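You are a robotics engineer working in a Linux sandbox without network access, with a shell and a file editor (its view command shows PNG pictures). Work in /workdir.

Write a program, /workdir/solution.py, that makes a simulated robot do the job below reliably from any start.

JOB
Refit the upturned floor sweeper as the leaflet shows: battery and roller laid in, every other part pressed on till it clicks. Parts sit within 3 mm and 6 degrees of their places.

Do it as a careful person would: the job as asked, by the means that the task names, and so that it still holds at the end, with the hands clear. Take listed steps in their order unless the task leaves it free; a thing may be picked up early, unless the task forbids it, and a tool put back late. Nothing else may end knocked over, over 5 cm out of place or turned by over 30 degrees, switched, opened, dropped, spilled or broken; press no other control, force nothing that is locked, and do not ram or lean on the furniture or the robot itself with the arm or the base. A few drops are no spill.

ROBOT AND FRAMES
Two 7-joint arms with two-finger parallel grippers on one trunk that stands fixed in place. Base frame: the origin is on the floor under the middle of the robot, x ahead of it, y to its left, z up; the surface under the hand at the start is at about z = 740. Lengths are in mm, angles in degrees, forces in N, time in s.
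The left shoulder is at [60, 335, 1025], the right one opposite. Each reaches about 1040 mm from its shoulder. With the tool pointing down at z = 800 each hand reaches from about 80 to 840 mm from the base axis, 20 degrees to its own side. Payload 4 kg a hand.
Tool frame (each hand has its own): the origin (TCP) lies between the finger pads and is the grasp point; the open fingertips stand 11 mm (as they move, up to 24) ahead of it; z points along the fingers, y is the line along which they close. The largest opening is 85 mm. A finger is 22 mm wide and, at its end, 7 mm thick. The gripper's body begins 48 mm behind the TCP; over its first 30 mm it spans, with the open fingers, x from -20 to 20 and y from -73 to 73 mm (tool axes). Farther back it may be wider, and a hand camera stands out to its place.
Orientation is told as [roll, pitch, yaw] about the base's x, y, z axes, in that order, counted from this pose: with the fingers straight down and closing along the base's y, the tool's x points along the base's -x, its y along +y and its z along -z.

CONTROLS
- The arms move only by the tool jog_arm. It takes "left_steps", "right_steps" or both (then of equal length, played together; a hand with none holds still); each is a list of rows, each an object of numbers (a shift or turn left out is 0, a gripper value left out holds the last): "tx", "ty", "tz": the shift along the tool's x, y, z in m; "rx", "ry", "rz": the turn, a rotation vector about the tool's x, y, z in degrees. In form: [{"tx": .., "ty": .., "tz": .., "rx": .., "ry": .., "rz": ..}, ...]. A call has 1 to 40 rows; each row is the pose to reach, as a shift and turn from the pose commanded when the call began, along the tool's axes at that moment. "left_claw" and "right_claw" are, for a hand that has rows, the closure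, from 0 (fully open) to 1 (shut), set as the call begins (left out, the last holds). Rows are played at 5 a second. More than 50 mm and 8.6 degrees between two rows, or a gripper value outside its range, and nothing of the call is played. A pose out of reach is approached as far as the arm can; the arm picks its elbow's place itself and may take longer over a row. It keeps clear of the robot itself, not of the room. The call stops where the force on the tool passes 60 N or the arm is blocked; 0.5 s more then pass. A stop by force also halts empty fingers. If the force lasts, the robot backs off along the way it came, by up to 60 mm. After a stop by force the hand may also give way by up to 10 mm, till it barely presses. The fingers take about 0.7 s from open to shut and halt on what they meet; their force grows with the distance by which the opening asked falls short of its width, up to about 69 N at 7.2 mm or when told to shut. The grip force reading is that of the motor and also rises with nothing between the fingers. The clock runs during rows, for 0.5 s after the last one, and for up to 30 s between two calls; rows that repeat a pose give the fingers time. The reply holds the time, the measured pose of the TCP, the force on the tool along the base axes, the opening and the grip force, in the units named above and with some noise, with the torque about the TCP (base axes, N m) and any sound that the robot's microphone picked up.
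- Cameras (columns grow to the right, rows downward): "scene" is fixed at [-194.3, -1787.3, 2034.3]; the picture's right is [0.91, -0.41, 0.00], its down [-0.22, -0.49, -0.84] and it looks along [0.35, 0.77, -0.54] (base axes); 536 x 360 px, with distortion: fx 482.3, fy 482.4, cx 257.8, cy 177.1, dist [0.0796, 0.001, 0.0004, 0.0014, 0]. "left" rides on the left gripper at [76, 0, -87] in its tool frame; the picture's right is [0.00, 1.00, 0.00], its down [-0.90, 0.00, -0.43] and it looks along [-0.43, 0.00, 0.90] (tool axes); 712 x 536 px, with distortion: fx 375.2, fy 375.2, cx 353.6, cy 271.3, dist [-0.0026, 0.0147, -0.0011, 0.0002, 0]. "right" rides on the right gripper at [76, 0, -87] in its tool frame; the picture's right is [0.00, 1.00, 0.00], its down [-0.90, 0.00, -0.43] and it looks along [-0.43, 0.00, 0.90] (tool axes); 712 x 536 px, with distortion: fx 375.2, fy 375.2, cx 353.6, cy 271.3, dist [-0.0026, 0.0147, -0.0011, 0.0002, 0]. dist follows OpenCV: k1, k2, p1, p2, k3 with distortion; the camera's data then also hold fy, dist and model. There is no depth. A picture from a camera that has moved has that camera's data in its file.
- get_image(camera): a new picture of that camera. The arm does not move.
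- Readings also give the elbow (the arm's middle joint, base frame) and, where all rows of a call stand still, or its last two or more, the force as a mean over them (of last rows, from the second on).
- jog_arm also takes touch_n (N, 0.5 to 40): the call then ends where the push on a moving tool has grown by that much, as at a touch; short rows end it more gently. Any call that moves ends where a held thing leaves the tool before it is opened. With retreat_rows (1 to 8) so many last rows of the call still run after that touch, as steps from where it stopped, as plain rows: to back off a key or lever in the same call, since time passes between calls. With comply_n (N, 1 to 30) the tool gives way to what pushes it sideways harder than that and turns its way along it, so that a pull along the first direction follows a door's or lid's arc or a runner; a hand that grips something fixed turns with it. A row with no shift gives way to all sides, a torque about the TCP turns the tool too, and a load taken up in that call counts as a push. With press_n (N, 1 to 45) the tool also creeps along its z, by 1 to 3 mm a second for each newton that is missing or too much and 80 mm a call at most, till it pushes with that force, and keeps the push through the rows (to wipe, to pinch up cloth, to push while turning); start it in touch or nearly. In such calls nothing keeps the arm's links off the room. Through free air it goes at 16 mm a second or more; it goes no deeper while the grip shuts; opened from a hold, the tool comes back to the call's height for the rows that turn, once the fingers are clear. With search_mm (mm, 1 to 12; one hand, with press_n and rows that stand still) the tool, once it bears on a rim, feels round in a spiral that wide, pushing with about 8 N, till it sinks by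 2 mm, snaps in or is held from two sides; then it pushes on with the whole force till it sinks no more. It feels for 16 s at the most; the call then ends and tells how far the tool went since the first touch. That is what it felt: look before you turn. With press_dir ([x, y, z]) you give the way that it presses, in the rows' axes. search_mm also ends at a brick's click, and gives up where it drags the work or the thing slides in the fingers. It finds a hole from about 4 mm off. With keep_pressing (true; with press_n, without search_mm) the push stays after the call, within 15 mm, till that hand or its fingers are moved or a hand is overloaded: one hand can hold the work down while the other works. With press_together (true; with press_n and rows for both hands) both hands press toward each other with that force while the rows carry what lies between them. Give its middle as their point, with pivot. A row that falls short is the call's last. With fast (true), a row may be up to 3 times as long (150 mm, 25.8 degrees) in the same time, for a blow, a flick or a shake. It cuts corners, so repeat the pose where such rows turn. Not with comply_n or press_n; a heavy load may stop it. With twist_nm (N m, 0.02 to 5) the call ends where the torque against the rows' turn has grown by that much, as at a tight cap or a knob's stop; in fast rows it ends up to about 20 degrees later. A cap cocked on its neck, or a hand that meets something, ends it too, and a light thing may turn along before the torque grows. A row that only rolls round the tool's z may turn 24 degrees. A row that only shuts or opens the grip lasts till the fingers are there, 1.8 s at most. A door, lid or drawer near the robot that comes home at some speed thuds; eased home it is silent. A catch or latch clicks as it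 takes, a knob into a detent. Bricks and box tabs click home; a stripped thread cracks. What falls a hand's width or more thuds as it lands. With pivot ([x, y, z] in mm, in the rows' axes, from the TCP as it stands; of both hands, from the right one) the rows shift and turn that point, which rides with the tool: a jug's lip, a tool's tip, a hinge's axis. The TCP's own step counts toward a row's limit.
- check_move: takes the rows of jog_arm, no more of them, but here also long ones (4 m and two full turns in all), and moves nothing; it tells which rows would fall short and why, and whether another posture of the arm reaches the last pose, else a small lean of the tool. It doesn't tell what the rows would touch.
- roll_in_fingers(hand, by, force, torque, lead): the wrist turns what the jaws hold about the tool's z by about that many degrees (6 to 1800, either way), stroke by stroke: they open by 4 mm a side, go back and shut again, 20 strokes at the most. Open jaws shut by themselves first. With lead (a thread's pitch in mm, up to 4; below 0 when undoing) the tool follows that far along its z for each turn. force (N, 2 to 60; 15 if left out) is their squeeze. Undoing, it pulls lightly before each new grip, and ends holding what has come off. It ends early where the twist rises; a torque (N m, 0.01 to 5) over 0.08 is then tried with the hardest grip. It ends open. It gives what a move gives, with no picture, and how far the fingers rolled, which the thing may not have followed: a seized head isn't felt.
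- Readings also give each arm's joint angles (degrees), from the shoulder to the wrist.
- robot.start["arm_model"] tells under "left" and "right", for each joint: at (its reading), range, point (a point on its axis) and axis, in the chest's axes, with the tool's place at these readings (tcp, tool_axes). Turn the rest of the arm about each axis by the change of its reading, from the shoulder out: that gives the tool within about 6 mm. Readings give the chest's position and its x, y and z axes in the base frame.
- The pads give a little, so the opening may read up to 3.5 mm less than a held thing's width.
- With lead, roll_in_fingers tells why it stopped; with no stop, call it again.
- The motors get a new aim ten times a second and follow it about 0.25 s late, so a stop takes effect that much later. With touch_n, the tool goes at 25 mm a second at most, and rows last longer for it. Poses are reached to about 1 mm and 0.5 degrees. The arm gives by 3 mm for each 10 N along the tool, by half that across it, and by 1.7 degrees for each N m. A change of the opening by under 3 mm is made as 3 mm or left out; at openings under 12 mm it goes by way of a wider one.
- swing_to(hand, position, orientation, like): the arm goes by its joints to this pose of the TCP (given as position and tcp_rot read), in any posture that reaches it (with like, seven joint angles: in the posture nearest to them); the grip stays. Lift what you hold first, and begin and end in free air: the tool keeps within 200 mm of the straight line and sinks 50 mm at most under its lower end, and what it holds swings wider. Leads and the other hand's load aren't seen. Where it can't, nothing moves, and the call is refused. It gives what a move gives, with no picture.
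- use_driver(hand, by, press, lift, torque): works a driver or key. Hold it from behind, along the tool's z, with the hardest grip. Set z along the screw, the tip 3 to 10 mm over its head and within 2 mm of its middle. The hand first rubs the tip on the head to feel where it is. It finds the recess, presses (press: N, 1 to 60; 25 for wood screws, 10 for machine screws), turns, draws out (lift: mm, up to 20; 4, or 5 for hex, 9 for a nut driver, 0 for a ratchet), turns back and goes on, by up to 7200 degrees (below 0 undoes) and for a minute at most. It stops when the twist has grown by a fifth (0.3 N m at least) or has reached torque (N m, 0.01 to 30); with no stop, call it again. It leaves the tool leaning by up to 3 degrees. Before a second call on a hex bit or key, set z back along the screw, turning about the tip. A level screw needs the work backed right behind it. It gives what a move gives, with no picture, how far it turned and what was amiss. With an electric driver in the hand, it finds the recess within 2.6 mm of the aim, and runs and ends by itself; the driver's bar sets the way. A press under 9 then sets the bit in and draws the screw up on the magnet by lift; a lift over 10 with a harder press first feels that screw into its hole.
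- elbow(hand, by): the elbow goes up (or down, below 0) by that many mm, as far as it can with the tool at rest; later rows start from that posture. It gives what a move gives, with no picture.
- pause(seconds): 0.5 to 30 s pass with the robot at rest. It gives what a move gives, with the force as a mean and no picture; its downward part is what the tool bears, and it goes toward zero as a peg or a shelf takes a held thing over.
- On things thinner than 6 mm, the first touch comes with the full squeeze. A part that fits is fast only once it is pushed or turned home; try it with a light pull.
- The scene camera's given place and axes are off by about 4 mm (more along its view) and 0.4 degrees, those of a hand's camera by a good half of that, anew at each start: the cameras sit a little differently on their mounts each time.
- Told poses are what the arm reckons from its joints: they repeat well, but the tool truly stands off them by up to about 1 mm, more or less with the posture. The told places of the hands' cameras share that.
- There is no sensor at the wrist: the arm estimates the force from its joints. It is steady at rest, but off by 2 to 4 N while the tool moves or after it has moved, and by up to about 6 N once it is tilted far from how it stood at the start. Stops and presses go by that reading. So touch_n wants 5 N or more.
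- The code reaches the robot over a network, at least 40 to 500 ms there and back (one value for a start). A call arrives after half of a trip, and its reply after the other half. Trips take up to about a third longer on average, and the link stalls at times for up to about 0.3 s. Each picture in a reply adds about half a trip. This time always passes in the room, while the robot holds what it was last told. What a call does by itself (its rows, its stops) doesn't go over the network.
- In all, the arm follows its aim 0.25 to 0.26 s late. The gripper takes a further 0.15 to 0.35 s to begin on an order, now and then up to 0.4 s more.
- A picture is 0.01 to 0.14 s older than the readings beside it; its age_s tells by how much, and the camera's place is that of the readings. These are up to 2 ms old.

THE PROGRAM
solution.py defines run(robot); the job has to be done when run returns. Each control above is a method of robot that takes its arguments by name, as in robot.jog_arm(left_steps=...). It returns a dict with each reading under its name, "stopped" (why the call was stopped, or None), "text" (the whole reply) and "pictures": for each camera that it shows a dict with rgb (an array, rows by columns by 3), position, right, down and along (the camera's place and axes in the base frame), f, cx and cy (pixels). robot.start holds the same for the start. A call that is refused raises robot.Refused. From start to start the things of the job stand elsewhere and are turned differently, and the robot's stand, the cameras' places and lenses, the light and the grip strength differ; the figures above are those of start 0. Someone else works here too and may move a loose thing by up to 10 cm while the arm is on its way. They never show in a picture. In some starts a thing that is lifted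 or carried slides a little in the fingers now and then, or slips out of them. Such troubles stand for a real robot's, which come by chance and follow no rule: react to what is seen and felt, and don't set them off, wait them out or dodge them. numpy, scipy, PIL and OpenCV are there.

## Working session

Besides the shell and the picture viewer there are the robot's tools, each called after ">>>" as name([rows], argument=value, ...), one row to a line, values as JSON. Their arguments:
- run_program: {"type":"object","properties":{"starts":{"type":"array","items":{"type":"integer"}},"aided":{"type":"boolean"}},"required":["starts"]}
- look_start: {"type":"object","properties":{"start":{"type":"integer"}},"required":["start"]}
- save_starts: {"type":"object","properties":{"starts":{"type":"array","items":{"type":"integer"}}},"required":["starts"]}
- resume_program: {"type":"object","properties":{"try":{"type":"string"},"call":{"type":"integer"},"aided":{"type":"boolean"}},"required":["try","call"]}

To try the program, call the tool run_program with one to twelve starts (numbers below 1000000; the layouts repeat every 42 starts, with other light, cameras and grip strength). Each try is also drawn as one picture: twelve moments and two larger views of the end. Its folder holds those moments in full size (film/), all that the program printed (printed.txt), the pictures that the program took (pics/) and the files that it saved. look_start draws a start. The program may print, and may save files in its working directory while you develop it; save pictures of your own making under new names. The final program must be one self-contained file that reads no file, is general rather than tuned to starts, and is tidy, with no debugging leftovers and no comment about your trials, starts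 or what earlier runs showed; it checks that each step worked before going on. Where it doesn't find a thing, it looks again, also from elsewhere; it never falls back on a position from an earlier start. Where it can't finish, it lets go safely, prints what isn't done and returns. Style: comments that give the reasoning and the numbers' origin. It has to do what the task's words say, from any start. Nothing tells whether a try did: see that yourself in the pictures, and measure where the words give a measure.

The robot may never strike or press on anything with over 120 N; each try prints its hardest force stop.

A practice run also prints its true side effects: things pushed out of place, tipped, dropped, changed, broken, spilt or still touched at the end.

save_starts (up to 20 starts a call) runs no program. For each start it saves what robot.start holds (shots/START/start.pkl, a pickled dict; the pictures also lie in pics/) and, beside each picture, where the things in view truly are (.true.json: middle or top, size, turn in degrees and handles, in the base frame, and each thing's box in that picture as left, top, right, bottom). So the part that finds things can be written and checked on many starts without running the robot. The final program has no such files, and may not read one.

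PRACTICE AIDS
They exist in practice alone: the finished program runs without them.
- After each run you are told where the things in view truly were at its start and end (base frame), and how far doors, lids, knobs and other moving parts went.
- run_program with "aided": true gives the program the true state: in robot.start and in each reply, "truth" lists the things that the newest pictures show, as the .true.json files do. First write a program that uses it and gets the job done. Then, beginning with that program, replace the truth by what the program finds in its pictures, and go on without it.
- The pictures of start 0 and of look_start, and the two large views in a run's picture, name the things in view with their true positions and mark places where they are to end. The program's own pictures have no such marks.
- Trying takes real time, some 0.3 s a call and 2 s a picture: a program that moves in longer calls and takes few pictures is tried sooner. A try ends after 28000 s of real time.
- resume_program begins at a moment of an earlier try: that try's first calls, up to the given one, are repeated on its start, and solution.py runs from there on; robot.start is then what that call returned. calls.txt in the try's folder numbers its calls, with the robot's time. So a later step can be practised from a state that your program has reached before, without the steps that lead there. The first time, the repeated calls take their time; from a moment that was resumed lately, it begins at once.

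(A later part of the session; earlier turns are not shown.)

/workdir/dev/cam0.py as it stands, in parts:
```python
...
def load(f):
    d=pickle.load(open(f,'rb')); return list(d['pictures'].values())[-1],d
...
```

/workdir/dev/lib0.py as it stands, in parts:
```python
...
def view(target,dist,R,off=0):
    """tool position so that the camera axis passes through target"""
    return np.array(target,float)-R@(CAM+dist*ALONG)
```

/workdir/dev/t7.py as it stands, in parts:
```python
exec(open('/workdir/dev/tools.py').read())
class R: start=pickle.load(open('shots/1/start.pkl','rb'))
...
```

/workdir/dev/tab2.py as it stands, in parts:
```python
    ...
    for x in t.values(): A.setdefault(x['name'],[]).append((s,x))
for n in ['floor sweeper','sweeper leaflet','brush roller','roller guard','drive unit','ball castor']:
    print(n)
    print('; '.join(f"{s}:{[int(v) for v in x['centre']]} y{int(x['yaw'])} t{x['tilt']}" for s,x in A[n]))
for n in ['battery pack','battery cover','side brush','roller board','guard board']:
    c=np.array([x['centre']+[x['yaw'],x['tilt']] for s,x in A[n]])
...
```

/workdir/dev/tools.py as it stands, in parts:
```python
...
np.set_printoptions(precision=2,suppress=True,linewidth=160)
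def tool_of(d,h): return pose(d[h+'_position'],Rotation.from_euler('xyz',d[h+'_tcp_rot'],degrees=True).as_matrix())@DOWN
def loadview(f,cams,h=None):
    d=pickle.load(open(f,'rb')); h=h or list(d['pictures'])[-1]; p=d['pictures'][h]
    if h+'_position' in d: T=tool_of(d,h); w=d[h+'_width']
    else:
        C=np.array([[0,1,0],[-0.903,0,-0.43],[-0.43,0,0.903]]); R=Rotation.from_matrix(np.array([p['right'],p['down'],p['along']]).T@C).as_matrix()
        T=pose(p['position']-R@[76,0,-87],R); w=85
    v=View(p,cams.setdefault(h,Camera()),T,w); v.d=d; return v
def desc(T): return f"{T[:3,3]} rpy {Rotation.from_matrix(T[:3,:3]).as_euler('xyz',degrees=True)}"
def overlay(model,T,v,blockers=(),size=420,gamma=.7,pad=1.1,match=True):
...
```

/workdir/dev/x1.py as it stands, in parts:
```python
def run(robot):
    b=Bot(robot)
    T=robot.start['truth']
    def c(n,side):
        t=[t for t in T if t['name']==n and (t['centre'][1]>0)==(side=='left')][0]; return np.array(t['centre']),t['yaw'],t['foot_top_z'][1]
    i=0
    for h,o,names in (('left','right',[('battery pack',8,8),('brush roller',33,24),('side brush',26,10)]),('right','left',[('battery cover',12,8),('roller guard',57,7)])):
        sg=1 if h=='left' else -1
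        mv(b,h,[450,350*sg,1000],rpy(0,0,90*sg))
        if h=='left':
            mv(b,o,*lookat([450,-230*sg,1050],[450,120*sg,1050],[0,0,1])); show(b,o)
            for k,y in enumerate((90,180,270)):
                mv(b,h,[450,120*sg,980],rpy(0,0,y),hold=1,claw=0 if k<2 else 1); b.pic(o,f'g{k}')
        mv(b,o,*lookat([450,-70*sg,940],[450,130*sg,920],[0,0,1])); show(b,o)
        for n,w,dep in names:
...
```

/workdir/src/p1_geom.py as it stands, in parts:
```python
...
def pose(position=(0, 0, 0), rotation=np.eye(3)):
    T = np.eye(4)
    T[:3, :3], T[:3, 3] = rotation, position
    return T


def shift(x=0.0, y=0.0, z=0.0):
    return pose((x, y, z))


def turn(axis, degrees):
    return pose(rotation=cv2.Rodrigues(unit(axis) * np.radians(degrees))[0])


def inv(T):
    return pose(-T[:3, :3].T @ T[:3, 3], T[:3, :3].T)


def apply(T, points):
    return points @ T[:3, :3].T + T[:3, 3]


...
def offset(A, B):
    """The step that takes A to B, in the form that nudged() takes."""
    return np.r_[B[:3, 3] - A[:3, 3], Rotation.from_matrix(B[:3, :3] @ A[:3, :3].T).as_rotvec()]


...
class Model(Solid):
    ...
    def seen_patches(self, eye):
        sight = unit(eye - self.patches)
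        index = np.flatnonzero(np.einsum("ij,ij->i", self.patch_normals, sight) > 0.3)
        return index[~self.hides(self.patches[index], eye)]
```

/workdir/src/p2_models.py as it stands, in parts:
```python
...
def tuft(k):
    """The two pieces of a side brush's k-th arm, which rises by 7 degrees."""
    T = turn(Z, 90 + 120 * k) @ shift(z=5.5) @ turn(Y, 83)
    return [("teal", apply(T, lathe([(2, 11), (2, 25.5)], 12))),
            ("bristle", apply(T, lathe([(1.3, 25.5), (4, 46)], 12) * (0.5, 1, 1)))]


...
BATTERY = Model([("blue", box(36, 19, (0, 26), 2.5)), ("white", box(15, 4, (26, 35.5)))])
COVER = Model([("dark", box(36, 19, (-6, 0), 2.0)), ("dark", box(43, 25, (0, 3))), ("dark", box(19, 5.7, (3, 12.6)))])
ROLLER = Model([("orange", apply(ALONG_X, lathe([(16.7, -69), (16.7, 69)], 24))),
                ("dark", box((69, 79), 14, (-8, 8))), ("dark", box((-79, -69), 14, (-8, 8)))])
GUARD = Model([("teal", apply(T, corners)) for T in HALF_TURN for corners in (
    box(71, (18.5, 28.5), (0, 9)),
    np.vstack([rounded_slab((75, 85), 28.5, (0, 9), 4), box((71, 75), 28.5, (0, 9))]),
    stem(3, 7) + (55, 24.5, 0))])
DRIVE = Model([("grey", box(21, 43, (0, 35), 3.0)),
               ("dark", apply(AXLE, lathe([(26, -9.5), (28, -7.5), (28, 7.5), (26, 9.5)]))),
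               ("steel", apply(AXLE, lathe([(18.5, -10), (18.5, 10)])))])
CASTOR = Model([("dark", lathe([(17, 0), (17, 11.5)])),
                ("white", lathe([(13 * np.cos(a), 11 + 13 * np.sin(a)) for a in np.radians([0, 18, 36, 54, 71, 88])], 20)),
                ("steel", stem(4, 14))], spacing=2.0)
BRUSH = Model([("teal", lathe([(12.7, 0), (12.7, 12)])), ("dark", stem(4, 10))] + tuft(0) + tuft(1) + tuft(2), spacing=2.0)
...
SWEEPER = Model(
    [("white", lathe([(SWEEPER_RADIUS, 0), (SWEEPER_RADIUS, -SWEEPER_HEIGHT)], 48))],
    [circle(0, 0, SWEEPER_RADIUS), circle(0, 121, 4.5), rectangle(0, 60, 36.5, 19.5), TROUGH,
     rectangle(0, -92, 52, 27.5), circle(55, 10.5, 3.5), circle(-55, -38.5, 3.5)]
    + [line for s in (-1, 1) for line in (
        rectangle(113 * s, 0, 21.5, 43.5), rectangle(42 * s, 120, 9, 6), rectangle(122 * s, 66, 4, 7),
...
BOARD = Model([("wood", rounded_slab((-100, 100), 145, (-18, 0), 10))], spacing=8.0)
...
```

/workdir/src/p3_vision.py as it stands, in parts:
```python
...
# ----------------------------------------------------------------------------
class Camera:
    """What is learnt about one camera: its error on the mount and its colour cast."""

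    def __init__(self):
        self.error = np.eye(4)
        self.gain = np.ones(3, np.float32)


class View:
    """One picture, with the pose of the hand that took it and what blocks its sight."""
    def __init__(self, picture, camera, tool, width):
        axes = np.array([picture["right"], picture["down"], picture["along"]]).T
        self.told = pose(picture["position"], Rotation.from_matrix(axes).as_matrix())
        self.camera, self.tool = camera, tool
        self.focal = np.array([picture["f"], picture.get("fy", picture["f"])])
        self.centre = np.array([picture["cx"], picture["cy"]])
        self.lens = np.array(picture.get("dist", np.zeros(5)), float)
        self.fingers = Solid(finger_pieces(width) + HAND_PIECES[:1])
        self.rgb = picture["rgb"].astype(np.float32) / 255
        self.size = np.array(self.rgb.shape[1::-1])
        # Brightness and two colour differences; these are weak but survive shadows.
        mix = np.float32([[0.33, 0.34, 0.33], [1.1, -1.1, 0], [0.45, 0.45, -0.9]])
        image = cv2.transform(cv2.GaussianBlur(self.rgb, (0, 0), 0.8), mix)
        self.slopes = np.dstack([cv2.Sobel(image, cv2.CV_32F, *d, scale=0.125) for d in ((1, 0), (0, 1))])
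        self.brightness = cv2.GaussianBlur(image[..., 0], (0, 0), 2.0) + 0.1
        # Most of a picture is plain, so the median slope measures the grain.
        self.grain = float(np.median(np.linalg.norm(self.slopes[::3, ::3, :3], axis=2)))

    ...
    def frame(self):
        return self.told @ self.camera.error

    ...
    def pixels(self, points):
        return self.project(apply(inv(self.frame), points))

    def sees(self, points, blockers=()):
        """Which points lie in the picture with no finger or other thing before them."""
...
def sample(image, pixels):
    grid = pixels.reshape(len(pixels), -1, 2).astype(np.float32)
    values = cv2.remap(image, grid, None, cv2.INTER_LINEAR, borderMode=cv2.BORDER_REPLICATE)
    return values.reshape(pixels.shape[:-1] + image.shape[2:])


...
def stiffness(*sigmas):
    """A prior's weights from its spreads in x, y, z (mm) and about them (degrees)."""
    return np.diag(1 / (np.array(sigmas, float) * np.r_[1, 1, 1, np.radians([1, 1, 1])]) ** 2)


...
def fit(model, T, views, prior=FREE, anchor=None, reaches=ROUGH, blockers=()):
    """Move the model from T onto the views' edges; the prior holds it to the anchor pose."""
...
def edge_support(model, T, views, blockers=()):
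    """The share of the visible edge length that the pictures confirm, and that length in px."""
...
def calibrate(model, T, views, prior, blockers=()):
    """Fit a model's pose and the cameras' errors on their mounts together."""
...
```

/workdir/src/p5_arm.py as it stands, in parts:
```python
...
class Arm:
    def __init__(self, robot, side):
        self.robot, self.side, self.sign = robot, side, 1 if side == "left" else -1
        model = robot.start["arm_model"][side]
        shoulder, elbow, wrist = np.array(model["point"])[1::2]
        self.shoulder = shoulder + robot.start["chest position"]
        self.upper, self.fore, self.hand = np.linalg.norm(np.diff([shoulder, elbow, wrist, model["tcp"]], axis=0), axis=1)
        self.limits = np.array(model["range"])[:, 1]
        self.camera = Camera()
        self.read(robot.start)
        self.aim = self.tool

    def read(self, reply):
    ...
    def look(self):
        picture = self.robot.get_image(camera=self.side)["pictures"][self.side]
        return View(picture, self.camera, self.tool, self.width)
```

View /workdir/tmp/a.png

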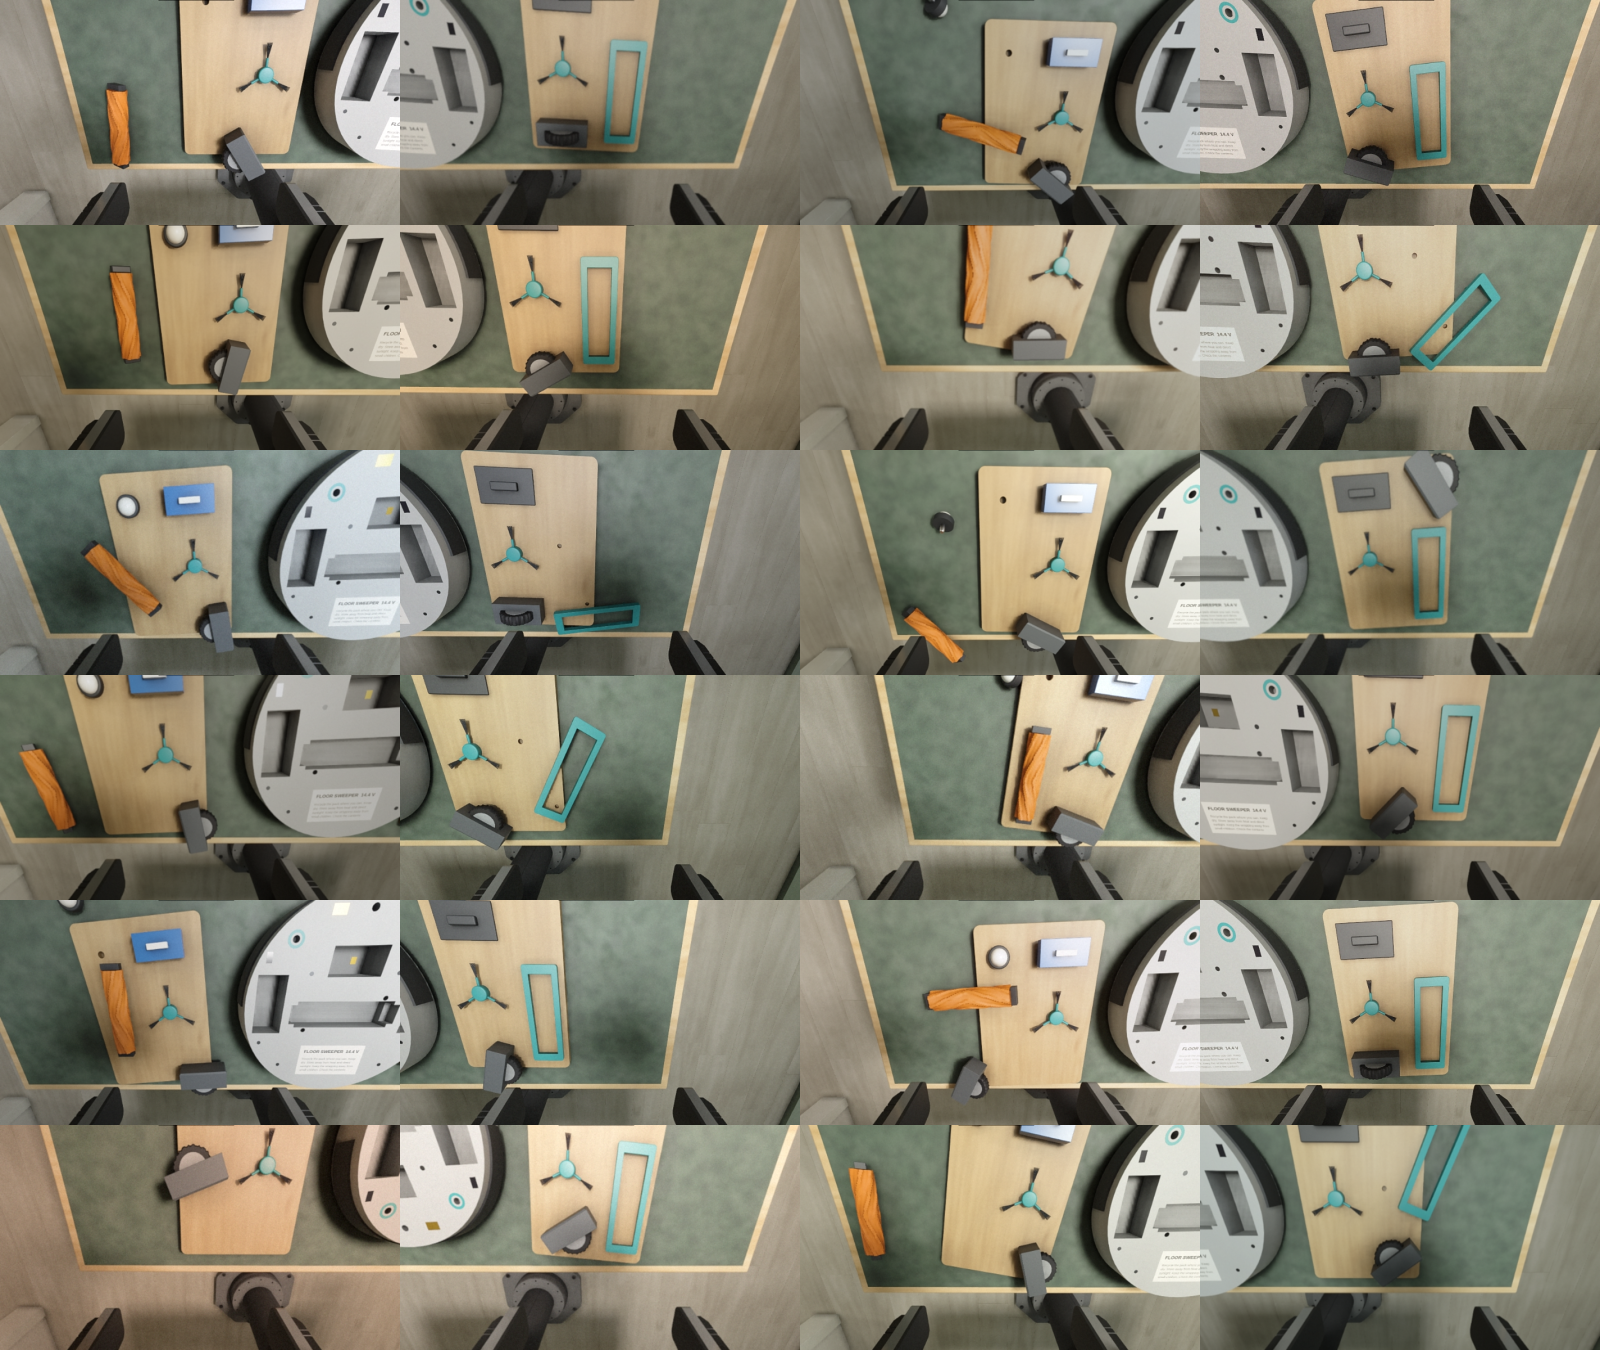

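```bash
cd /workdir && cat > dev/t8.py <<'E'
exec(open('/workdir/dev/tools.py').read())
for s in (2,3,5,7,10,13):
    d=pickle.load(open(f'runs/010_start{s}/survey.pkl','rb'))
    for side in('left','right'):
        L=[(t,p) for h,p,t,w,_ in d if h==side]
        A=np.vstack([np.c_[t[:3,:2],np.eye(3)] for t,p in L]); b=np.concatenate([p['position']-apply(t,np.array([0,0,-87.])) for t,p in L])
        x=np.linalg.lstsq(A,b,rcond=None)[0]; r=(b-A@x).reshape(-1,3)
        print(s,side,x,'res',r.std(0))
print(L[2][1].keys(),repr(L[2][1]['right']),repr(L[2][1]['along']))
E
python dev/t8.py; sed -n 1,6p runs/010_start2/calls.txt | cut -c1-400; cat runs/010_start2/pics/*left.json | head -c 700
```

```text
2 left [75.72  0.02  0.54  0.58 -0.85] res [0.11 0.19 0.12]
2 right [75.81 -0.19 -0.44  0.03 -0.37] res [0.21 0.29 0.17]
3 left [75.72 -0.03  0.   -0.81 -0.83] res [0.17 0.21 0.21]
3 right [75.8   0.04  0.29  0.48 -0.5 ] res [0.34 0.31 0.19]
5 left [75.79  0.05  0.24  0.86 -0.86] res [0.2  0.23 0.12]
5 right [75.77  0.05 -0.48 -0.19 -0.5 ] res [0.12 0.19 0.21]
7 left [75.61  0.11  0.65  0.14 -0.9 ] res [0.18 0.38 0.17]
7 right [75.69 -0.21 -0.34  0.44 -0.42] res [0.22 0.43 0.2 ]
10 left [75.72 -0.05 -0.56  0.16 -0.69] res [0.12 0.11 0.17]
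10 right [75.81 -0.04  0.21 -0.55 -0.45] res [0.26 0.11 0.08]
13 left [75.73  0.16 -0.47 -0.33 -0.67] res [0.2  0.12 0.19]
13 right [75.69  0.02  0.49  0.03 -0.57] res [0.12 0.22 0.12]
dict_keys(['position', 'right', 'down', 'along', 'f', 'cx', 'cy', 'fy', 'dist', 'model', 'age_s', 'rgb']) array([0.26, 0.97, 0.  ]) array([ 0.41, -0.11, -0.9 ])
1 2.7 s jog_arm
2 2.8 s get_image
3 4.8 s jog_arm
4 4.8 s get_image
5 7.1 s jog_arm
6 7.2 s get_image
{"position": [444.9, 158.4, 1123.7], "right": [-0.0024, 1.0, 0.0008], "down": [0.9028, 0.0018, 0.4301], "along": [0.4301, 0.0017, -0.9028], "f": 375.2, "cx": 353.6, "cy": 271.3, "fy": 375.2, "dist": [-0.0026, 0.0147, -0.0011, 0.0002, 0], "model": "radial", "age_s": 0.04}{"position": [399.8, 374.5, 1126.2], "right": [-0.3389, 0.9408, -0.0001], "down": [0.8504, 0.3063, 0.4279], "along": [0.4026, 0.145, -0.9038], "f": 375.2, "cx": 353.6, "cy": 271.3, "fy": 375.2, "dist": [-0.0026, 0.0147, -0.0011, 0.0002, 0], "model": "radial", "age_s": 0.024}{"position": [536.3, 282.3, 1126.4], "right": [-0.2615, 0.9652, 0.0033], "down": [0.8731, 0.2351, 0.4272], "along": [0.4115, 0.1146, -0.9041], "f": 375.2,
```

```bash
cd /workdir && cat > dev/t8.py <<'E'
exec(open('/workdir/dev/tools.py').read())
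def b(d,h):
    T=tool_of(d,h); p=d['pictures'][h]; v=View(p,Camera(),T,85); M=inv(T)@v.told
    return np.r_[p['position']-apply(T,np.array([75.75,0,-87.])),offset(turn(Y,-25.46)@turn(Z,90),M)[3:]*57.3]
st=pickle.load(open('shots/1/start.pkl','rb')); print(b(st,'left'),b(st,'right'))
for f in sorted(glob.glob('runs/007*/c*.pkl')):
    d=pickle.load(open(f,'rb')); h=list(d['pictures'])[-1]; print(h[0],b(d,h),np.round(d[h+'_tcp_rot']))
E
python dev/t8.py
```

```text
[-0.6   0.03 -0.87  0.04 -0.04  0.08] [ 0.15 -0.37 -0.4  -0.01 -0.08  0.07]
l [-0.61  0.27 -1.23 -0.02 -0.07 -0.  ] [  0. -15.  -0.]
l [-1.05 -0.05 -0.9   0.11 -0.02  0.04] [ 0.  0. 90.]
l [-0.98  0.21 -0.61 -0.01  0.06  0.04] [  0.  25. 180.]
l [-1.   -0.05 -0.94 -0.08 -0.08  0.01] [  0. -10. -90.]
l [-0.74  0.3  -1.26  0.04 -0.09  0.03] [  0. -15.   0.]
l [-0.84  0.65 -0.53  0.09  0.04 -0.04] [ 0. -0. 90.]
l [-0.87  0.31 -0.95  0.06  0.07 -0.03] [ -0.  25. 180.]
l [-0.95  0.42 -0.68 -0.12 -0.03  0.  ] [ -0. -10. -90.]
l [-0.61  0.22 -1.13  0.   -0.11  0.03] [  0. -15.  -0.]
l [-0.6   0.6  -0.57  0.12  0.03  0.01] [ 0. -0. 90.]
l [-0.38  0.47 -0.91  0.    0.08 -0.01] [  0.  25. 180.]
l [-0.65  0.72 -0.78 -0.08 -0.05 -0.01] [ -0. -10. -90.]
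l [-0.74  0.28 -0.86  0.05 -0.06  0.07] [ -0. -15.  -0.]
l [-0.67  0.8  -0.97  0.06  0.04  0.05] [ 0. -0. 90.]
l [-0.67  0.4  -0.95 -0.01  0.05  0.04] [  0.  25. 180.]
l [-0.8   0.24 -0.81 -0.07 -0.02  0.05] [ -0. -10. -90.]
r [ 0.3  -1.52 -0.76 -0.01 -0.1  -0.  ] [ -0. -15.  -0.]
r [ 0.05 -0.95 -0.53 -0.08 -0.03 -0.01] [  0.  -0. -90.]
r [-0.08 -0.67 -0.36 -0.09  0.08  0.02] [   0.   25. -180.]
r [ 0.24 -0.82  0.12  0.08  0.06 -0.03] [  0. -10.  90.]
r [ 0.46 -0.67 -0.36  0.   -0.13  0.04] [ -0. -15.   0.]
r [ 0.03 -0.9  -0.43 -0.09 -0.08  0.06] [  0.   0. -90.]
r [ 0.22 -0.72 -0.56 -0.05  0.07  0.08] [   0.   25. -180.]
r [ 0.09 -0.62 -0.28  0.07 -0.    0.05] [  0. -10.  90.]
```

```bash
cd /workdir && python - <<'E'
s=open('src/p3_vision.py').read()
a=s.index('class Camera:'); b=s.index('        self.focal =')
s=s[:a]+'''def told_pose(picture):
    axes = np.array([picture["right"], picture["down"], picture["along"]]).T
    return pose(picture["position"], Rotation.from_matrix(axes).as_matrix())


class Camera:
    """What is learnt about one hand camera: its place on the hand and its colour cast."""

    def __init__(self, picture, tool):
        # Its told place and the tool's reading differ steadily by about 1 mm. The hand is
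        # steered by the reading, so pictures are placed by it too, through the stated mount.
        self.bias = shift(*apply(tool, np.array([75.8, 0, -87])) - picture["position"])
        self.mount = inv(tool) @ self.bias @ told_pose(picture)
        self.error = np.eye(4)
        self.gain = np.ones(3, np.float32)


class View:
    """One picture, with the pose of the hand that took it and what blocks its sight."""

    def __init__(self, picture, camera, width):
        self.camera, self.told = camera, camera.bias @ told_pose(picture)
        self.tool = self.told @ inv(camera.mount)
'''+s[b:]
open('src/p3_vision.py','w').write(s)
s=open('src/p5_arm.py').read()
s=s.replace('''        self.camera = Camera()
        self.read(robot.start)
''','''        self.read(robot.start)
        self.camera = Camera(robot.start["pictures"][side], self.tool)
''').replace('''        return View(picture, self.camera, self.tool, self.width)''','''        view = View(picture, self.camera, self.width)
        self.tool = view.tool  # newer than the last reading, and the arm has settled meanwhile
        return view''')
open('src/p5_arm.py','w').write(s)
s=open('dev/tools.py').read()
a=s.index('def loadview'); b=s.index('def desc')
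s=s[:a]+'''STARTS=(2,3,5,7,10,13,14,17,22,27,29,30)
def survey(s,keep=None):
    d=pickle.load(open(f'/workdir/runs/010_start{s}/survey.pkl','rb'))
    cams={h:Camera(p,t) for h,p,t,w,_ in d[:2]}
    V=[View(p,cams[h],w) for i,(h,p,t,w,_) in enumerate(d) if keep is None or i in keep]
    truth={(x['name'],tuple(x['centre'])):x for e in d for x in (e[4] or [])}
    return V,list(truth.values()),cams
'''+s[b:]
open('dev/tools.py','w').write(s)
E
cat > dev/t9.py <<'E'
exec(open('/workdir/dev/tools.py').read())
M={'battery pack':BATTERY,'battery cover':COVER,'brush roller':ROLLER,'roller guard':GUARD,'drive unit':DRIVE,'ball castor':CASTOR,'side brush':BRUSH,'roller board':BOARD,'guard board':BOARD}
ref={}
for s in STARTS:
    V,truth,cams=survey(s)
    t=[x for x in truth if x['name']=='floor sweeper'][0]
    t0=time.time()
    S=calibrate(SWEEPER,shift(*t['centre'][:2],810)@turn(Z,t['yaw']),V,stiffness(30,30,.5,.2,.2,10))
    print(s,'sweeper',S[:3,3]-t['centre'],round(edge_support(SWEEPER,S,V)[0],2),[offset(np.eye(4),c.error)*[1,1,1,57,57,57] for c in cams.values()],round(time.time()-t0,1))
    out=[('floor sweeper',S)]; line=''
    for x in truth:
        if x['name'] not in M: continue
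        m=M[x['name']]; c=np.array(x['centre'])
        W=sorted([v for v in V if v.sees(c[None],[(SWEEPER,S)])[0]],key=lambda v:np.linalg.norm(v.frame[:3,3]-c))[:5]
        if x['tilt']==0: Rs=[turn(Z,x['yaw']+(90 if m is BOARD else 0))]
        else: Rs=[turn(Z,x['yaw']+k)@turn(a,sg*x['tilt']) for k in((0,90) if m in(CASTOR,DRIVE) else(0,)) for a in(X,Y) for sg in(1,-1)]
        r=[]
        for R in Rs:
            T=fit(m,shift(*c)@R@shift(*-m.middle),W,stiffness(3,3,3,5,5,5),reaches=(5,4,3,2.5,2,2),blockers=[(SWEEPER,S)]); r.append((edge_support(m,T,W,[(SWEEPER,S)])[0],T))
        sc,T=max(r,key=lambda a:a[0]); out.append((x['name'],T)); line+=f" {x['name'].split()[1][:4]} {sc:.2f}/{np.linalg.norm(apply(T,m.middle)-c):.1f}"
    print('   ',line)
    ref[s]=(out,{h:c.error for h,c in cams.items()},truth)
pickle.dump(ref,open('tmp/ref.pkl','wb'))
E
python dev/t9.py
```

```text
2 sweeper [-0.67  0.2  34.91] 0.83 [array([-1.19,  1.65,  0.86, -0.13, -0.29,  0.1 ]), array([ 1.05, -0.28, -2.36, -0.37, -0.04,  0.25])] 0.5
     pack 0.80/1.0 roll 0.78/0.5 cove 0.74/0.8 guar 0.80/1.2 unit 0.73/0.2 brus 0.74/1.6 unit 0.70/0.5 brus 0.73/1.9 cast 0.62/0.9 boar 0.05/2.2 boar 0.10/2.0
3 sweeper [-0.19  0.45 35.33] 0.83 [array([ 0.17,  0.91, -2.09,  0.24, -0.  ,  0.34]), array([ 0.99,  1.2 , -0.6 , -0.12,  0.02, -0.09])] 0.5
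     pack 0.73/1.1 roll 0.68/1.6 cove 0.80/1.2 guar 0.84/1.8 unit 0.28/2.1 brus 0.72/2.5 unit 0.32/1.9 brus 0.77/2.2 cast 0.58/2.0 boar 0.08/4.2 boar 0.06/4.3
5 sweeper [-0.46 -0.44 34.96] 0.86 [array([ 0.25,  0.45,  1.85, -0.01,  0.01, -0.33]), array([ 0.61,  1.53,  3.98, -0.03,  0.  , -0.16])] 0.5
     pack 0.79/0.9 roll 0.74/0.6 cove 0.78/0.4 guar 0.86/1.2 unit 0.73/0.9 brus 0.72/1.3 unit 0.74/0.8 brus 0.77/0.9 cast 0.72/1.4 boar 0.10/3.5 boar 0.12/8.7
7 sweeper [ 0.31  0.96 34.82] 0.78 [array([-0.1 ,  0.64, -1.41,  0.12,  0.  , -0.05]), array([ 2.  ,  2.43, -0.33,  0.09,  0.  ,  0.01])] 0.5
     pack 0.69/2.4 roll 0.72/2.8 cove 0.77/1.4 guar 0.84/1.0 unit 0.68/2.4 brus 0.65/1.6 unit 0.75/1.3 brus 0.74/1.5 cast 0.64/3.3 boar 0.12/1.3 boar 0.09/2.9
10 sweeper [ 0.32  0.44 35.07] 0.85 [array([ 0.88,  1.51,  3.35, -0.27,  0.01,  0.07]), array([ 0.88,  1.8 , -2.27, -0.46,  0.03, -0.07])] 0.5
     pack 0.78/1.0 roll 0.77/0.9 cove 0.81/0.9 guar 0.81/1.6 unit 0.15/2.5 brus 0.72/1.5 unit 0.78/1.1 brus 0.77/0.6 cast 0.76/0.9 boar 0.09/3.3 boar 0.13/3.2
13 sweeper [-0.66  0.34 35.28] 0.76 [array([-1.26, -0.85, -0.16, -0.16, -0.  ,  0.11]), array([ 0.59,  0.45, -1.63, -0.23,  0.01,  0.  ])] 0.6
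     pack 0.72/1.6 roll 0.70/1.3 cove 0.73/1.3 guar 0.77/1.9 unit 0.75/0.7 brus 0.72/1.3 unit 0.66/2.9 brus 0.67/2.4 cast 0.60/0.5 boar 0.05/2.1 boar 0.07/3.0
14 sweeper [-0.4  -0.06 35.08] 0.84 [array([-0.03,  1.54,  0.24, -0.05,  0.23,  0.11]), array([ 0.68, -1.04,  2.  ,  0.22,  0.24,  0.15])] 0.5
     pack 0.74/0.7 roll 0.73/0.3 cove 0.76/0.8 guar 0.80/1.6 unit 0.24/1.1 brus 0.73/1.6 unit 0.72/0.8 brus 0.71/1.0 cast 0.69/0.7 boar 0.08/3.9 boar 0.11/1.7
17 sweeper [-0.95  0.3  35.11] 0.79 [array([ 1.05,  0.05,  2.06,  0.16,  0.14, -0.2 ]), array([ 2.46, -0.28, -1.78,  0.06,  0.11, -0.13])] 0.5
     pack 0.71/2.1 roll 0.72/2.8 cove 0.76/1.5 guar 0.85/0.7 unit 0.31/1.8 brus 0.68/1.6 unit 0.32/0.6 brus 0.75/2.0 cast 0.49/1.9 boar 0.06/2.1 boar 0.06/6.4
22 sweeper [ 0.2   0.8  35.28] 0.84 [array([ 2.49, -0.24, -1.56, -0.01, -0.21, -0.05]), array([-0.89,  0.45,  1.06,  0.03,  0.15, -0.04])] 0.6
     pack 0.76/1.0 roll 0.75/1.3 cove 0.79/1.6 guar 0.85/1.3 unit 0.18/1.7 brus 0.76/0.9 unit 0.72/0.8 brus 0.75/1.1 cast 0.59/0.5 boar 0.13/4.5 boar 0.08/3.5
27 sweeper [-0.19  0.27 34.91] 0.82 [array([-3.48,  1.97,  1.43, -0.3 ,  0.33, -0.13]), array([ 0.85,  0.93, -0.26,  0.12, -0.11,  0.09])] 0.6
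     pack 0.73/1.6 roll 0.71/0.6 cove 0.79/1.2 guar 0.86/1.3 unit 0.26/1.7 brus 0.75/1.2 unit 0.77/0.8 brus 0.77/1.1 cast 0.68/1.2 boar 0.07/3.0 boar 0.06/2.4
29 sweeper [ 0.41  0.12 34.63] 0.8 [array([ 1.41,  0.29, -2.42, -0.36,  0.26, -0.12]), array([ 0.3 ,  1.82, -1.15, -0.12, -0.08, -0.25])] 0.5
     pack 0.77/1.5 roll 0.66/1.0 cove 0.71/2.3 guar 0.80/1.5 unit 0.25/1.3 brus 0.68/1.6 unit 0.21/1.7 brus 0.72/1.9 cast 0.71/1.1 boar 0.07/5.7 boar 0.05/1.9
30 sweeper [-0.03  0.05 34.8 ] 0.83 [array([-0.81,  2.2 , -3.48, -0.15,  0.14, -0.18]), array([ 1.22,  2.44,  0.64, -0.13,  0.12, -0.1 ])] 0.5
     pack 0.71/1.2 roll 0.74/0.9 cove 0.74/0.5 guar 0.76/1.3 unit 0.30/0.9 brus 0.72/0.7 unit 0.63/1.2 brus 0.71/1.4 cast 0.74/1.0 boar 0.08/4.4 boar 0.08/7.5
```

```bash
cd /workdir && sed -i "s/+(90 if m is BOARD else 0)//; s/for k in((0,90) if m in(CASTOR,DRIVE) else(0,)) for a in(X,Y) for sg in(1,-1)\]/for k in(range(0,360,15) if m in(CASTOR,DRIVE) else(0,180)) for a in((Y,) if m in(CASTOR,DRIVE) else(X,Y)) for sg in(1,)]/" dev/t9.py && python dev/t9.py | grep -v sweeper | cut -c1-190; cat > dev/t10.py <<'E'
exec(open('/workdir/dev/tools.py').read())
M={'floor sweeper':SWEEPER,'battery pack':BATTERY,'battery cover':COVER,'brush roller':ROLLER,'roller guard':GUARD,'drive unit':DRIVE,'ball castor':CASTOR,'side brush':BRUSH,'roller board':BOARD,'guard board':BOARD}
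ref=pickle.load(open('tmp/ref.pkl','rb')); D={}
rng=np.random.default_rng(0)
for s in STARTS:
    V,truth,cams=survey(s); things,err,_=ref[s]; things=[(M[n],T) for n,T in things]
    for h in cams: cams[h].error=err[h]
    S=things[0][1]; line=''
    for c in cams.values():
        rows=[]
        for v in V:
            if v.camera is not c: continue
            P=apply(S,SWEEPER.patches[SWEEPER.patch_normals[:,2]>.9]); P=P[v.sees(P)]
            if len(P)>300: rows.append(np.percentile(sample(v.rgb,v.pixels(P)),70,axis=0))
        c.gain=1/np.median(rows,0); line+=f' {np.median(rows,0)} g{np.round(np.array(rows)[:,1],2)}'
    if s<14: print(s,line)
    for v in V[2:]:
        im=cv2.GaussianBlur(v.rgb,(0,0),1.)*v.camera.gain
        for m,T in things:
            i=m.seen_patches(apply(inv(T),v.frame[:3,3])); i=i[rng.permutation(len(i))[:150]]
            i=i[v.sees(apply(T,m.patches[i]),[t for t in things if t[1] is not T])]
            if len(i)<3: continue
            col=sample(im,v.pixels(apply(T,m.patches[i]))); up=(m.patch_normals[i]@T[:3,:3].T)[:,2]>.5
            for k,u,x in zip(m.patch_colours[i],up,col): D.setdefault((k if m is not SWEEPER else 'sweeper')+('' if u else '_side'),[]).append(x)
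        P=np.c_[rng.uniform(410,760,150),rng.uniform(-480,520,150),np.full(150,740)]; P=P[v.sees(P,things)]
        if len(P)>2: D.setdefault('mat',[]).extend(sample(im,v.pixels(P)))
pickle.dump(D,open('tmp/col.pkl','wb'))
ims=[]
for k in sorted(D):
    x=np.array(D[k])+.02; a=np.log(x[:,0]/x[:,1]); b=np.log(x[:,2]/x[:,1]); l=np.log(x.mean(1))
    print(k,len(x),'rg',np.percentile(a,[5,50,95]),'bg',np.percentile(b,[5,50,95]),'L',np.percentile(x.mean(1),[5,50,95]))
E
python dev/t10.py
```

```text
     pack 0.80/1.0 roll 0.78/0.5 cove 0.74/0.8 guar 0.80/1.2 unit 0.73/0.3 brus 0.74/1.6 unit 0.70/0.5 brus 0.73/1.9 cast 0.62/0.9 boar 0.85/0.8 boar 0.82/1.3
     pack 0.73/1.1 roll 0.68/1.6 cove 0.80/1.2 guar 0.84/1.8 unit 0.72/2.0 brus 0.72/2.5 unit 0.74/1.5 brus 0.77/2.2 cast 0.58/2.0 boar 0.83/1.2 boar 0.80/1.7
     pack 0.79/0.9 roll 0.74/0.6 cove 0.78/0.4 guar 0.86/1.2 unit 0.73/0.9 brus 0.72/1.3 unit 0.74/0.8 brus 0.77/0.9 cast 0.72/1.4 boar 0.86/0.4 boar 0.81/0.7
     pack 0.69/2.4 roll 0.72/2.8 cove 0.77/1.4 guar 0.83/1.0 unit 0.68/2.3 brus 0.65/1.6 unit 0.75/1.3 brus 0.74/1.5 cast 0.65/3.2 boar 0.63/1.9 boar 0.65/0.4
     pack 0.78/1.0 roll 0.77/0.9 cove 0.81/0.9 guar 0.81/1.6 unit 0.71/0.6 brus 0.72/1.5 unit 0.78/1.1 brus 0.77/0.6 cast 0.76/0.9 boar 0.78/0.1 boar 0.86/1.0
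     pack 0.72/1.6 roll 0.70/1.3 cove 0.73/1.3 guar 0.77/1.9 unit 0.75/0.7 brus 0.72/1.3 unit 0.66/2.9 brus 0.67/2.4 cast 0.60/0.6 boar 0.72/1.2 boar 0.84/0.4
     pack 0.74/0.7 roll 0.73/0.3 cove 0.76/0.8 guar 0.80/1.6 unit 0.74/0.5 brus 0.73/1.6 unit 0.72/0.8 brus 0.71/1.0 cast 0.69/0.7 boar 0.75/0.3 boar 0.77/0.9
     pack 0.71/2.1 roll 0.72/2.8 cove 0.76/1.5 guar 0.85/0.7 unit 0.65/1.9 brus 0.68/1.6 unit 0.72/1.0 brus 0.75/2.0 cast 0.50/1.8 boar 0.77/2.1 boar 0.75/1.0
     pack 0.76/1.0 roll 0.75/1.3 cove 0.79/1.6 guar 0.85/1.3 unit 0.70/0.6 brus 0.76/0.9 unit 0.72/0.8 brus 0.75/1.1 cast 0.59/0.5 boar 0.80/0.7 boar 0.82/1.7
     pack 0.73/1.6 roll 0.71/0.6 cove 0.79/1.2 guar 0.86/1.3 unit 0.66/0.9 brus 0.75/1.2 unit 0.77/0.8 brus 0.77/1.1 cast 0.68/1.2 boar 0.86/0.5 boar 0.80/1.0
     pack 0.77/1.5 roll 0.66/1.0 cove 0.71/2.3 guar 0.80/1.5 unit 0.73/1.7 brus 0.68/1.6 unit 0.72/1.5 brus 0.72/1.9 cast 0.71/1.1 boar 0.79/1.0 boar 0.81/0.8
     pack 0.71/1.2 roll 0.74/0.9 cove 0.74/0.5 guar 0.76/1.3 unit 0.72/0.6 brus 0.72/0.7 unit 0.63/1.2 brus 0.71/1.4 cast 0.74/1.0 boar 0.73/0.8 boar 0.79/0.8
2  [0.85 0.84 0.85] g[0.81 0.88 0.8  0.87 0.8  0.88] [0.73 0.72 0.69] g[0.75 0.72 0.74 0.72 0.66 0.67]
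3  [0.82 0.84 0.84] g[0.79 0.88 0.87 0.9  0.8  0.73] [0.79 0.76 0.74] g[0.8  0.77 0.85 0.75 0.73 0.75]
5  [0.79 0.77 0.72] g[0.76 0.78 0.84 0.79 0.75 0.75] [0.8  0.75 0.68] g[0.76 0.73 0.77 0.82 0.66 0.74]
7  [0.89 0.9  0.87] g[0.97 0.89 0.96 0.9  0.89 0.8 ] [0.8  0.8  0.77] g[0.83 0.8  0.74 0.88 0.87 0.8  0.76]
10  [0.75 0.78 0.8 ] g[0.74 0.77 0.78 0.81 0.78 0.76 0.85] [0.73 0.74 0.74] g[0.74 0.81 0.68 0.77 0.71]
13  [0.86 0.87 0.83] g[0.78 0.83 0.85 0.93 0.92 0.88] [0.73 0.75 0.72] g[0.76 0.69 0.69 0.76 0.77 0.74]
blue 6539 rg [-0.6  -0.32 -0.03] bg [0.07 0.29 0.4 ] L [0.52 0.68 1.03]
blue_side 2069 rg [-0.44 -0.01  0.16] bg [-0.17  0.09  0.42] L [0.23 0.36 0.56]
bristle 6019 rg [0.03 0.1  0.16] bg [-0.24 -0.14 -0.04] L [0.24 0.39 0.63]
bristle_side 1587 rg [0.08 0.12 0.18] bg [-0.29 -0.18 -0.11] L [0.3  0.47 0.7 ]
dark 13696 rg [-0.02  0.01  0.1 ] bg [-0.15 -0.01  0.03] L [0.2  0.54 0.7 ]
dark_side 3146 rg [-0.04  0.08  0.25] bg [-0.37 -0.1   0.02] L [0.12 0.22 0.46]
grey 10650 rg [-0.04 -0.01  0.03] bg [-0.06  0.01  0.04] L [0.28 0.54 0.74]
grey_side 4994 rg [-0.05  0.08  0.19] bg [-0.29 -0.11  0.02] L [0.16 0.26 0.41]
mat 3681 rg [-0.12 -0.08  0.05] bg [-0.2  -0.11 -0.06] L [0.29 0.58 0.76]
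orange 5978 rg [0.31 0.45 0.57] bg [-0.99 -0.77 -0.44] L [0.41 0.61 0.78]
orange_side 1748 rg [0.37 0.5  0.69] bg [-1.04 -0.82 -0.53] L [0.26 0.49 0.7 ]
steel 1410 rg [-0.02 -0.    0.02] bg [-0.06 -0.    0.02] L [0.3  0.7  0.96]
steel_side 199 rg [-0.05 -0.01  0.06] bg [-0.11 -0.02  0.03] L [0.22 0.47 0.75]
sweeper 9878 rg [-0.01  0.    0.02] bg [-0.05 -0.    0.01] L [0.39 0.95 1.12]
sweeper_side 1130 rg [-0.05  0.02  0.13] bg [-0.23 -0.1   0.  ] L [0.09 0.35 0.66]
teal 21458 rg [-0.8  -0.42 -0.16] bg [-0.09 -0.    0.02] L [0.49 0.74 0.97]
teal_side 4974 rg [-0.81 -0.37  0.03] bg [-0.31 -0.11 -0.01] L [0.25 0.42 0.65]
white 2400 rg [-0.04  0.    0.02] bg [-0.05 -0.    0.06] L [0.84 1.04 1.18]
white_side 1181 rg [-0.19  0.01  0.06] bg [-0.11 -0.02  0.25] L [0.42 0.74 1.05]
wood 16051 rg [0.07 0.12 0.19] bg [-0.34 -0.22 -0.14] L [0.53 0.83 1.02]
wood_side 414 rg [-0.01  0.16  0.25] bg [-0.49 -0.36 -0.17] L [0.18 0.31 0.55]
```

```bash
cd /workdir && cat > dev/t11.py <<'E'
exec(open('/workdir/dev/tools.py').read())
D=pickle.load(open('tmp/col.pkl','rb'))
G={'blue':['blue'],'teal':['teal','teal_side'],'orange':['orange','orange_side'],'grey':['dark','dark_side','grey','grey_side'],'white':['white','sweeper'],'wood':['wood','wood_side'],'mat':['mat']}
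for k,l in G.items():
    x=np.vstack([D[n] for n in l])+.02; f=np.c_[np.log(x[:,0]/x[:,1]),np.log(x[:,2]/x[:,1]),np.log(x.mean(1))]
    if k=='white': f=f[f[:,2]>-.35]
    r=(f[:,2]>np.percentile(f[:,2],30))*1.; r=np.c_[r,1-r]; u=np.ones_like(r)
    for it in range(30):
        w=r*u; mu=(w.T@f)/w.sum(0)[:,None]; sd=np.sqrt(np.array([(w[:,j]@(f-mu[j])**2)/r[:,j].sum() for j in range(2)]))
        q=(((f[:,None]-mu)/sd)**2).sum(2); L=r.mean(0)/sd.prod(1)*(1+q/6)**-4.5; r=L/L.sum(1,keepdims=True); u=9/(6+q)
    for j in range(2): print(k,round(r[:,j].mean(),2),mu[j],np.round(sd[j],3).tolist())
for s in STARTS[:6]:
    V,truth,cams=survey(s)
    for c in cams.values():
        px=np.vstack([v.rgb[::6,::6].reshape(-1,3) for v in V if v.camera is c]); lo=px.min(1); a,b=np.percentile(lo,[93,98]); print(np.median(px[(lo>=a)&(lo<=b)],0),end=' ')
    print()
E
python dev/t11.py
```

```text
blue 0.41 [-0.14  0.17 -0.22] [0.077, 0.064, 0.174]
blue 0.59 [-0.46  0.34 -0.45] [0.097, 0.036, 0.092]
teal 0.53 [-0.48  0.   -0.26] [0.169, 0.01, 0.146]
teal 0.47 [-0.37 -0.07 -0.56] [0.171, 0.055, 0.278]
orange 0.47 [ 0.4  -0.67 -0.4 ] [0.04, 0.105, 0.095]
orange 0.53 [ 0.51 -0.87 -0.68] [0.047, 0.088, 0.164]
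grey 0.65 [-0.    0.   -0.65] [0.017, 0.017, 0.286]
grey 0.35 [ 0.08 -0.12 -1.19] [0.061, 0.077, 0.438]
white 0.64 [0.   0.   0.01] [0.003, 0.005, 0.071]
white 0.36 [ 0.01 -0.01 -0.09] [0.011, 0.017, 0.132]
wood 0.59 [ 0.11 -0.19 -0.11] [0.016, 0.031, 0.084]
wood 0.41 [ 0.15 -0.28 -0.33] [0.019, 0.036, 0.17]
mat 0.73 [-0.08 -0.1  -0.52] [0.019, 0.022, 0.121]
mat 0.27 [-0.05 -0.15 -0.83] [0.074, 0.05, 0.447]
[0.82 0.82 0.82] [0.73 0.71 0.67] 
[0.82 0.82 0.81] [0.82 0.79 0.76] 
[0.79 0.77 0.71] [0.79 0.74 0.67] 
[0.89 0.89 0.86] [0.81 0.81 0.77] 
[0.76 0.78 0.8 ] [0.73 0.73 0.71] 
[0.86 0.86 0.82] [0.74 0.75 0.72] 
```

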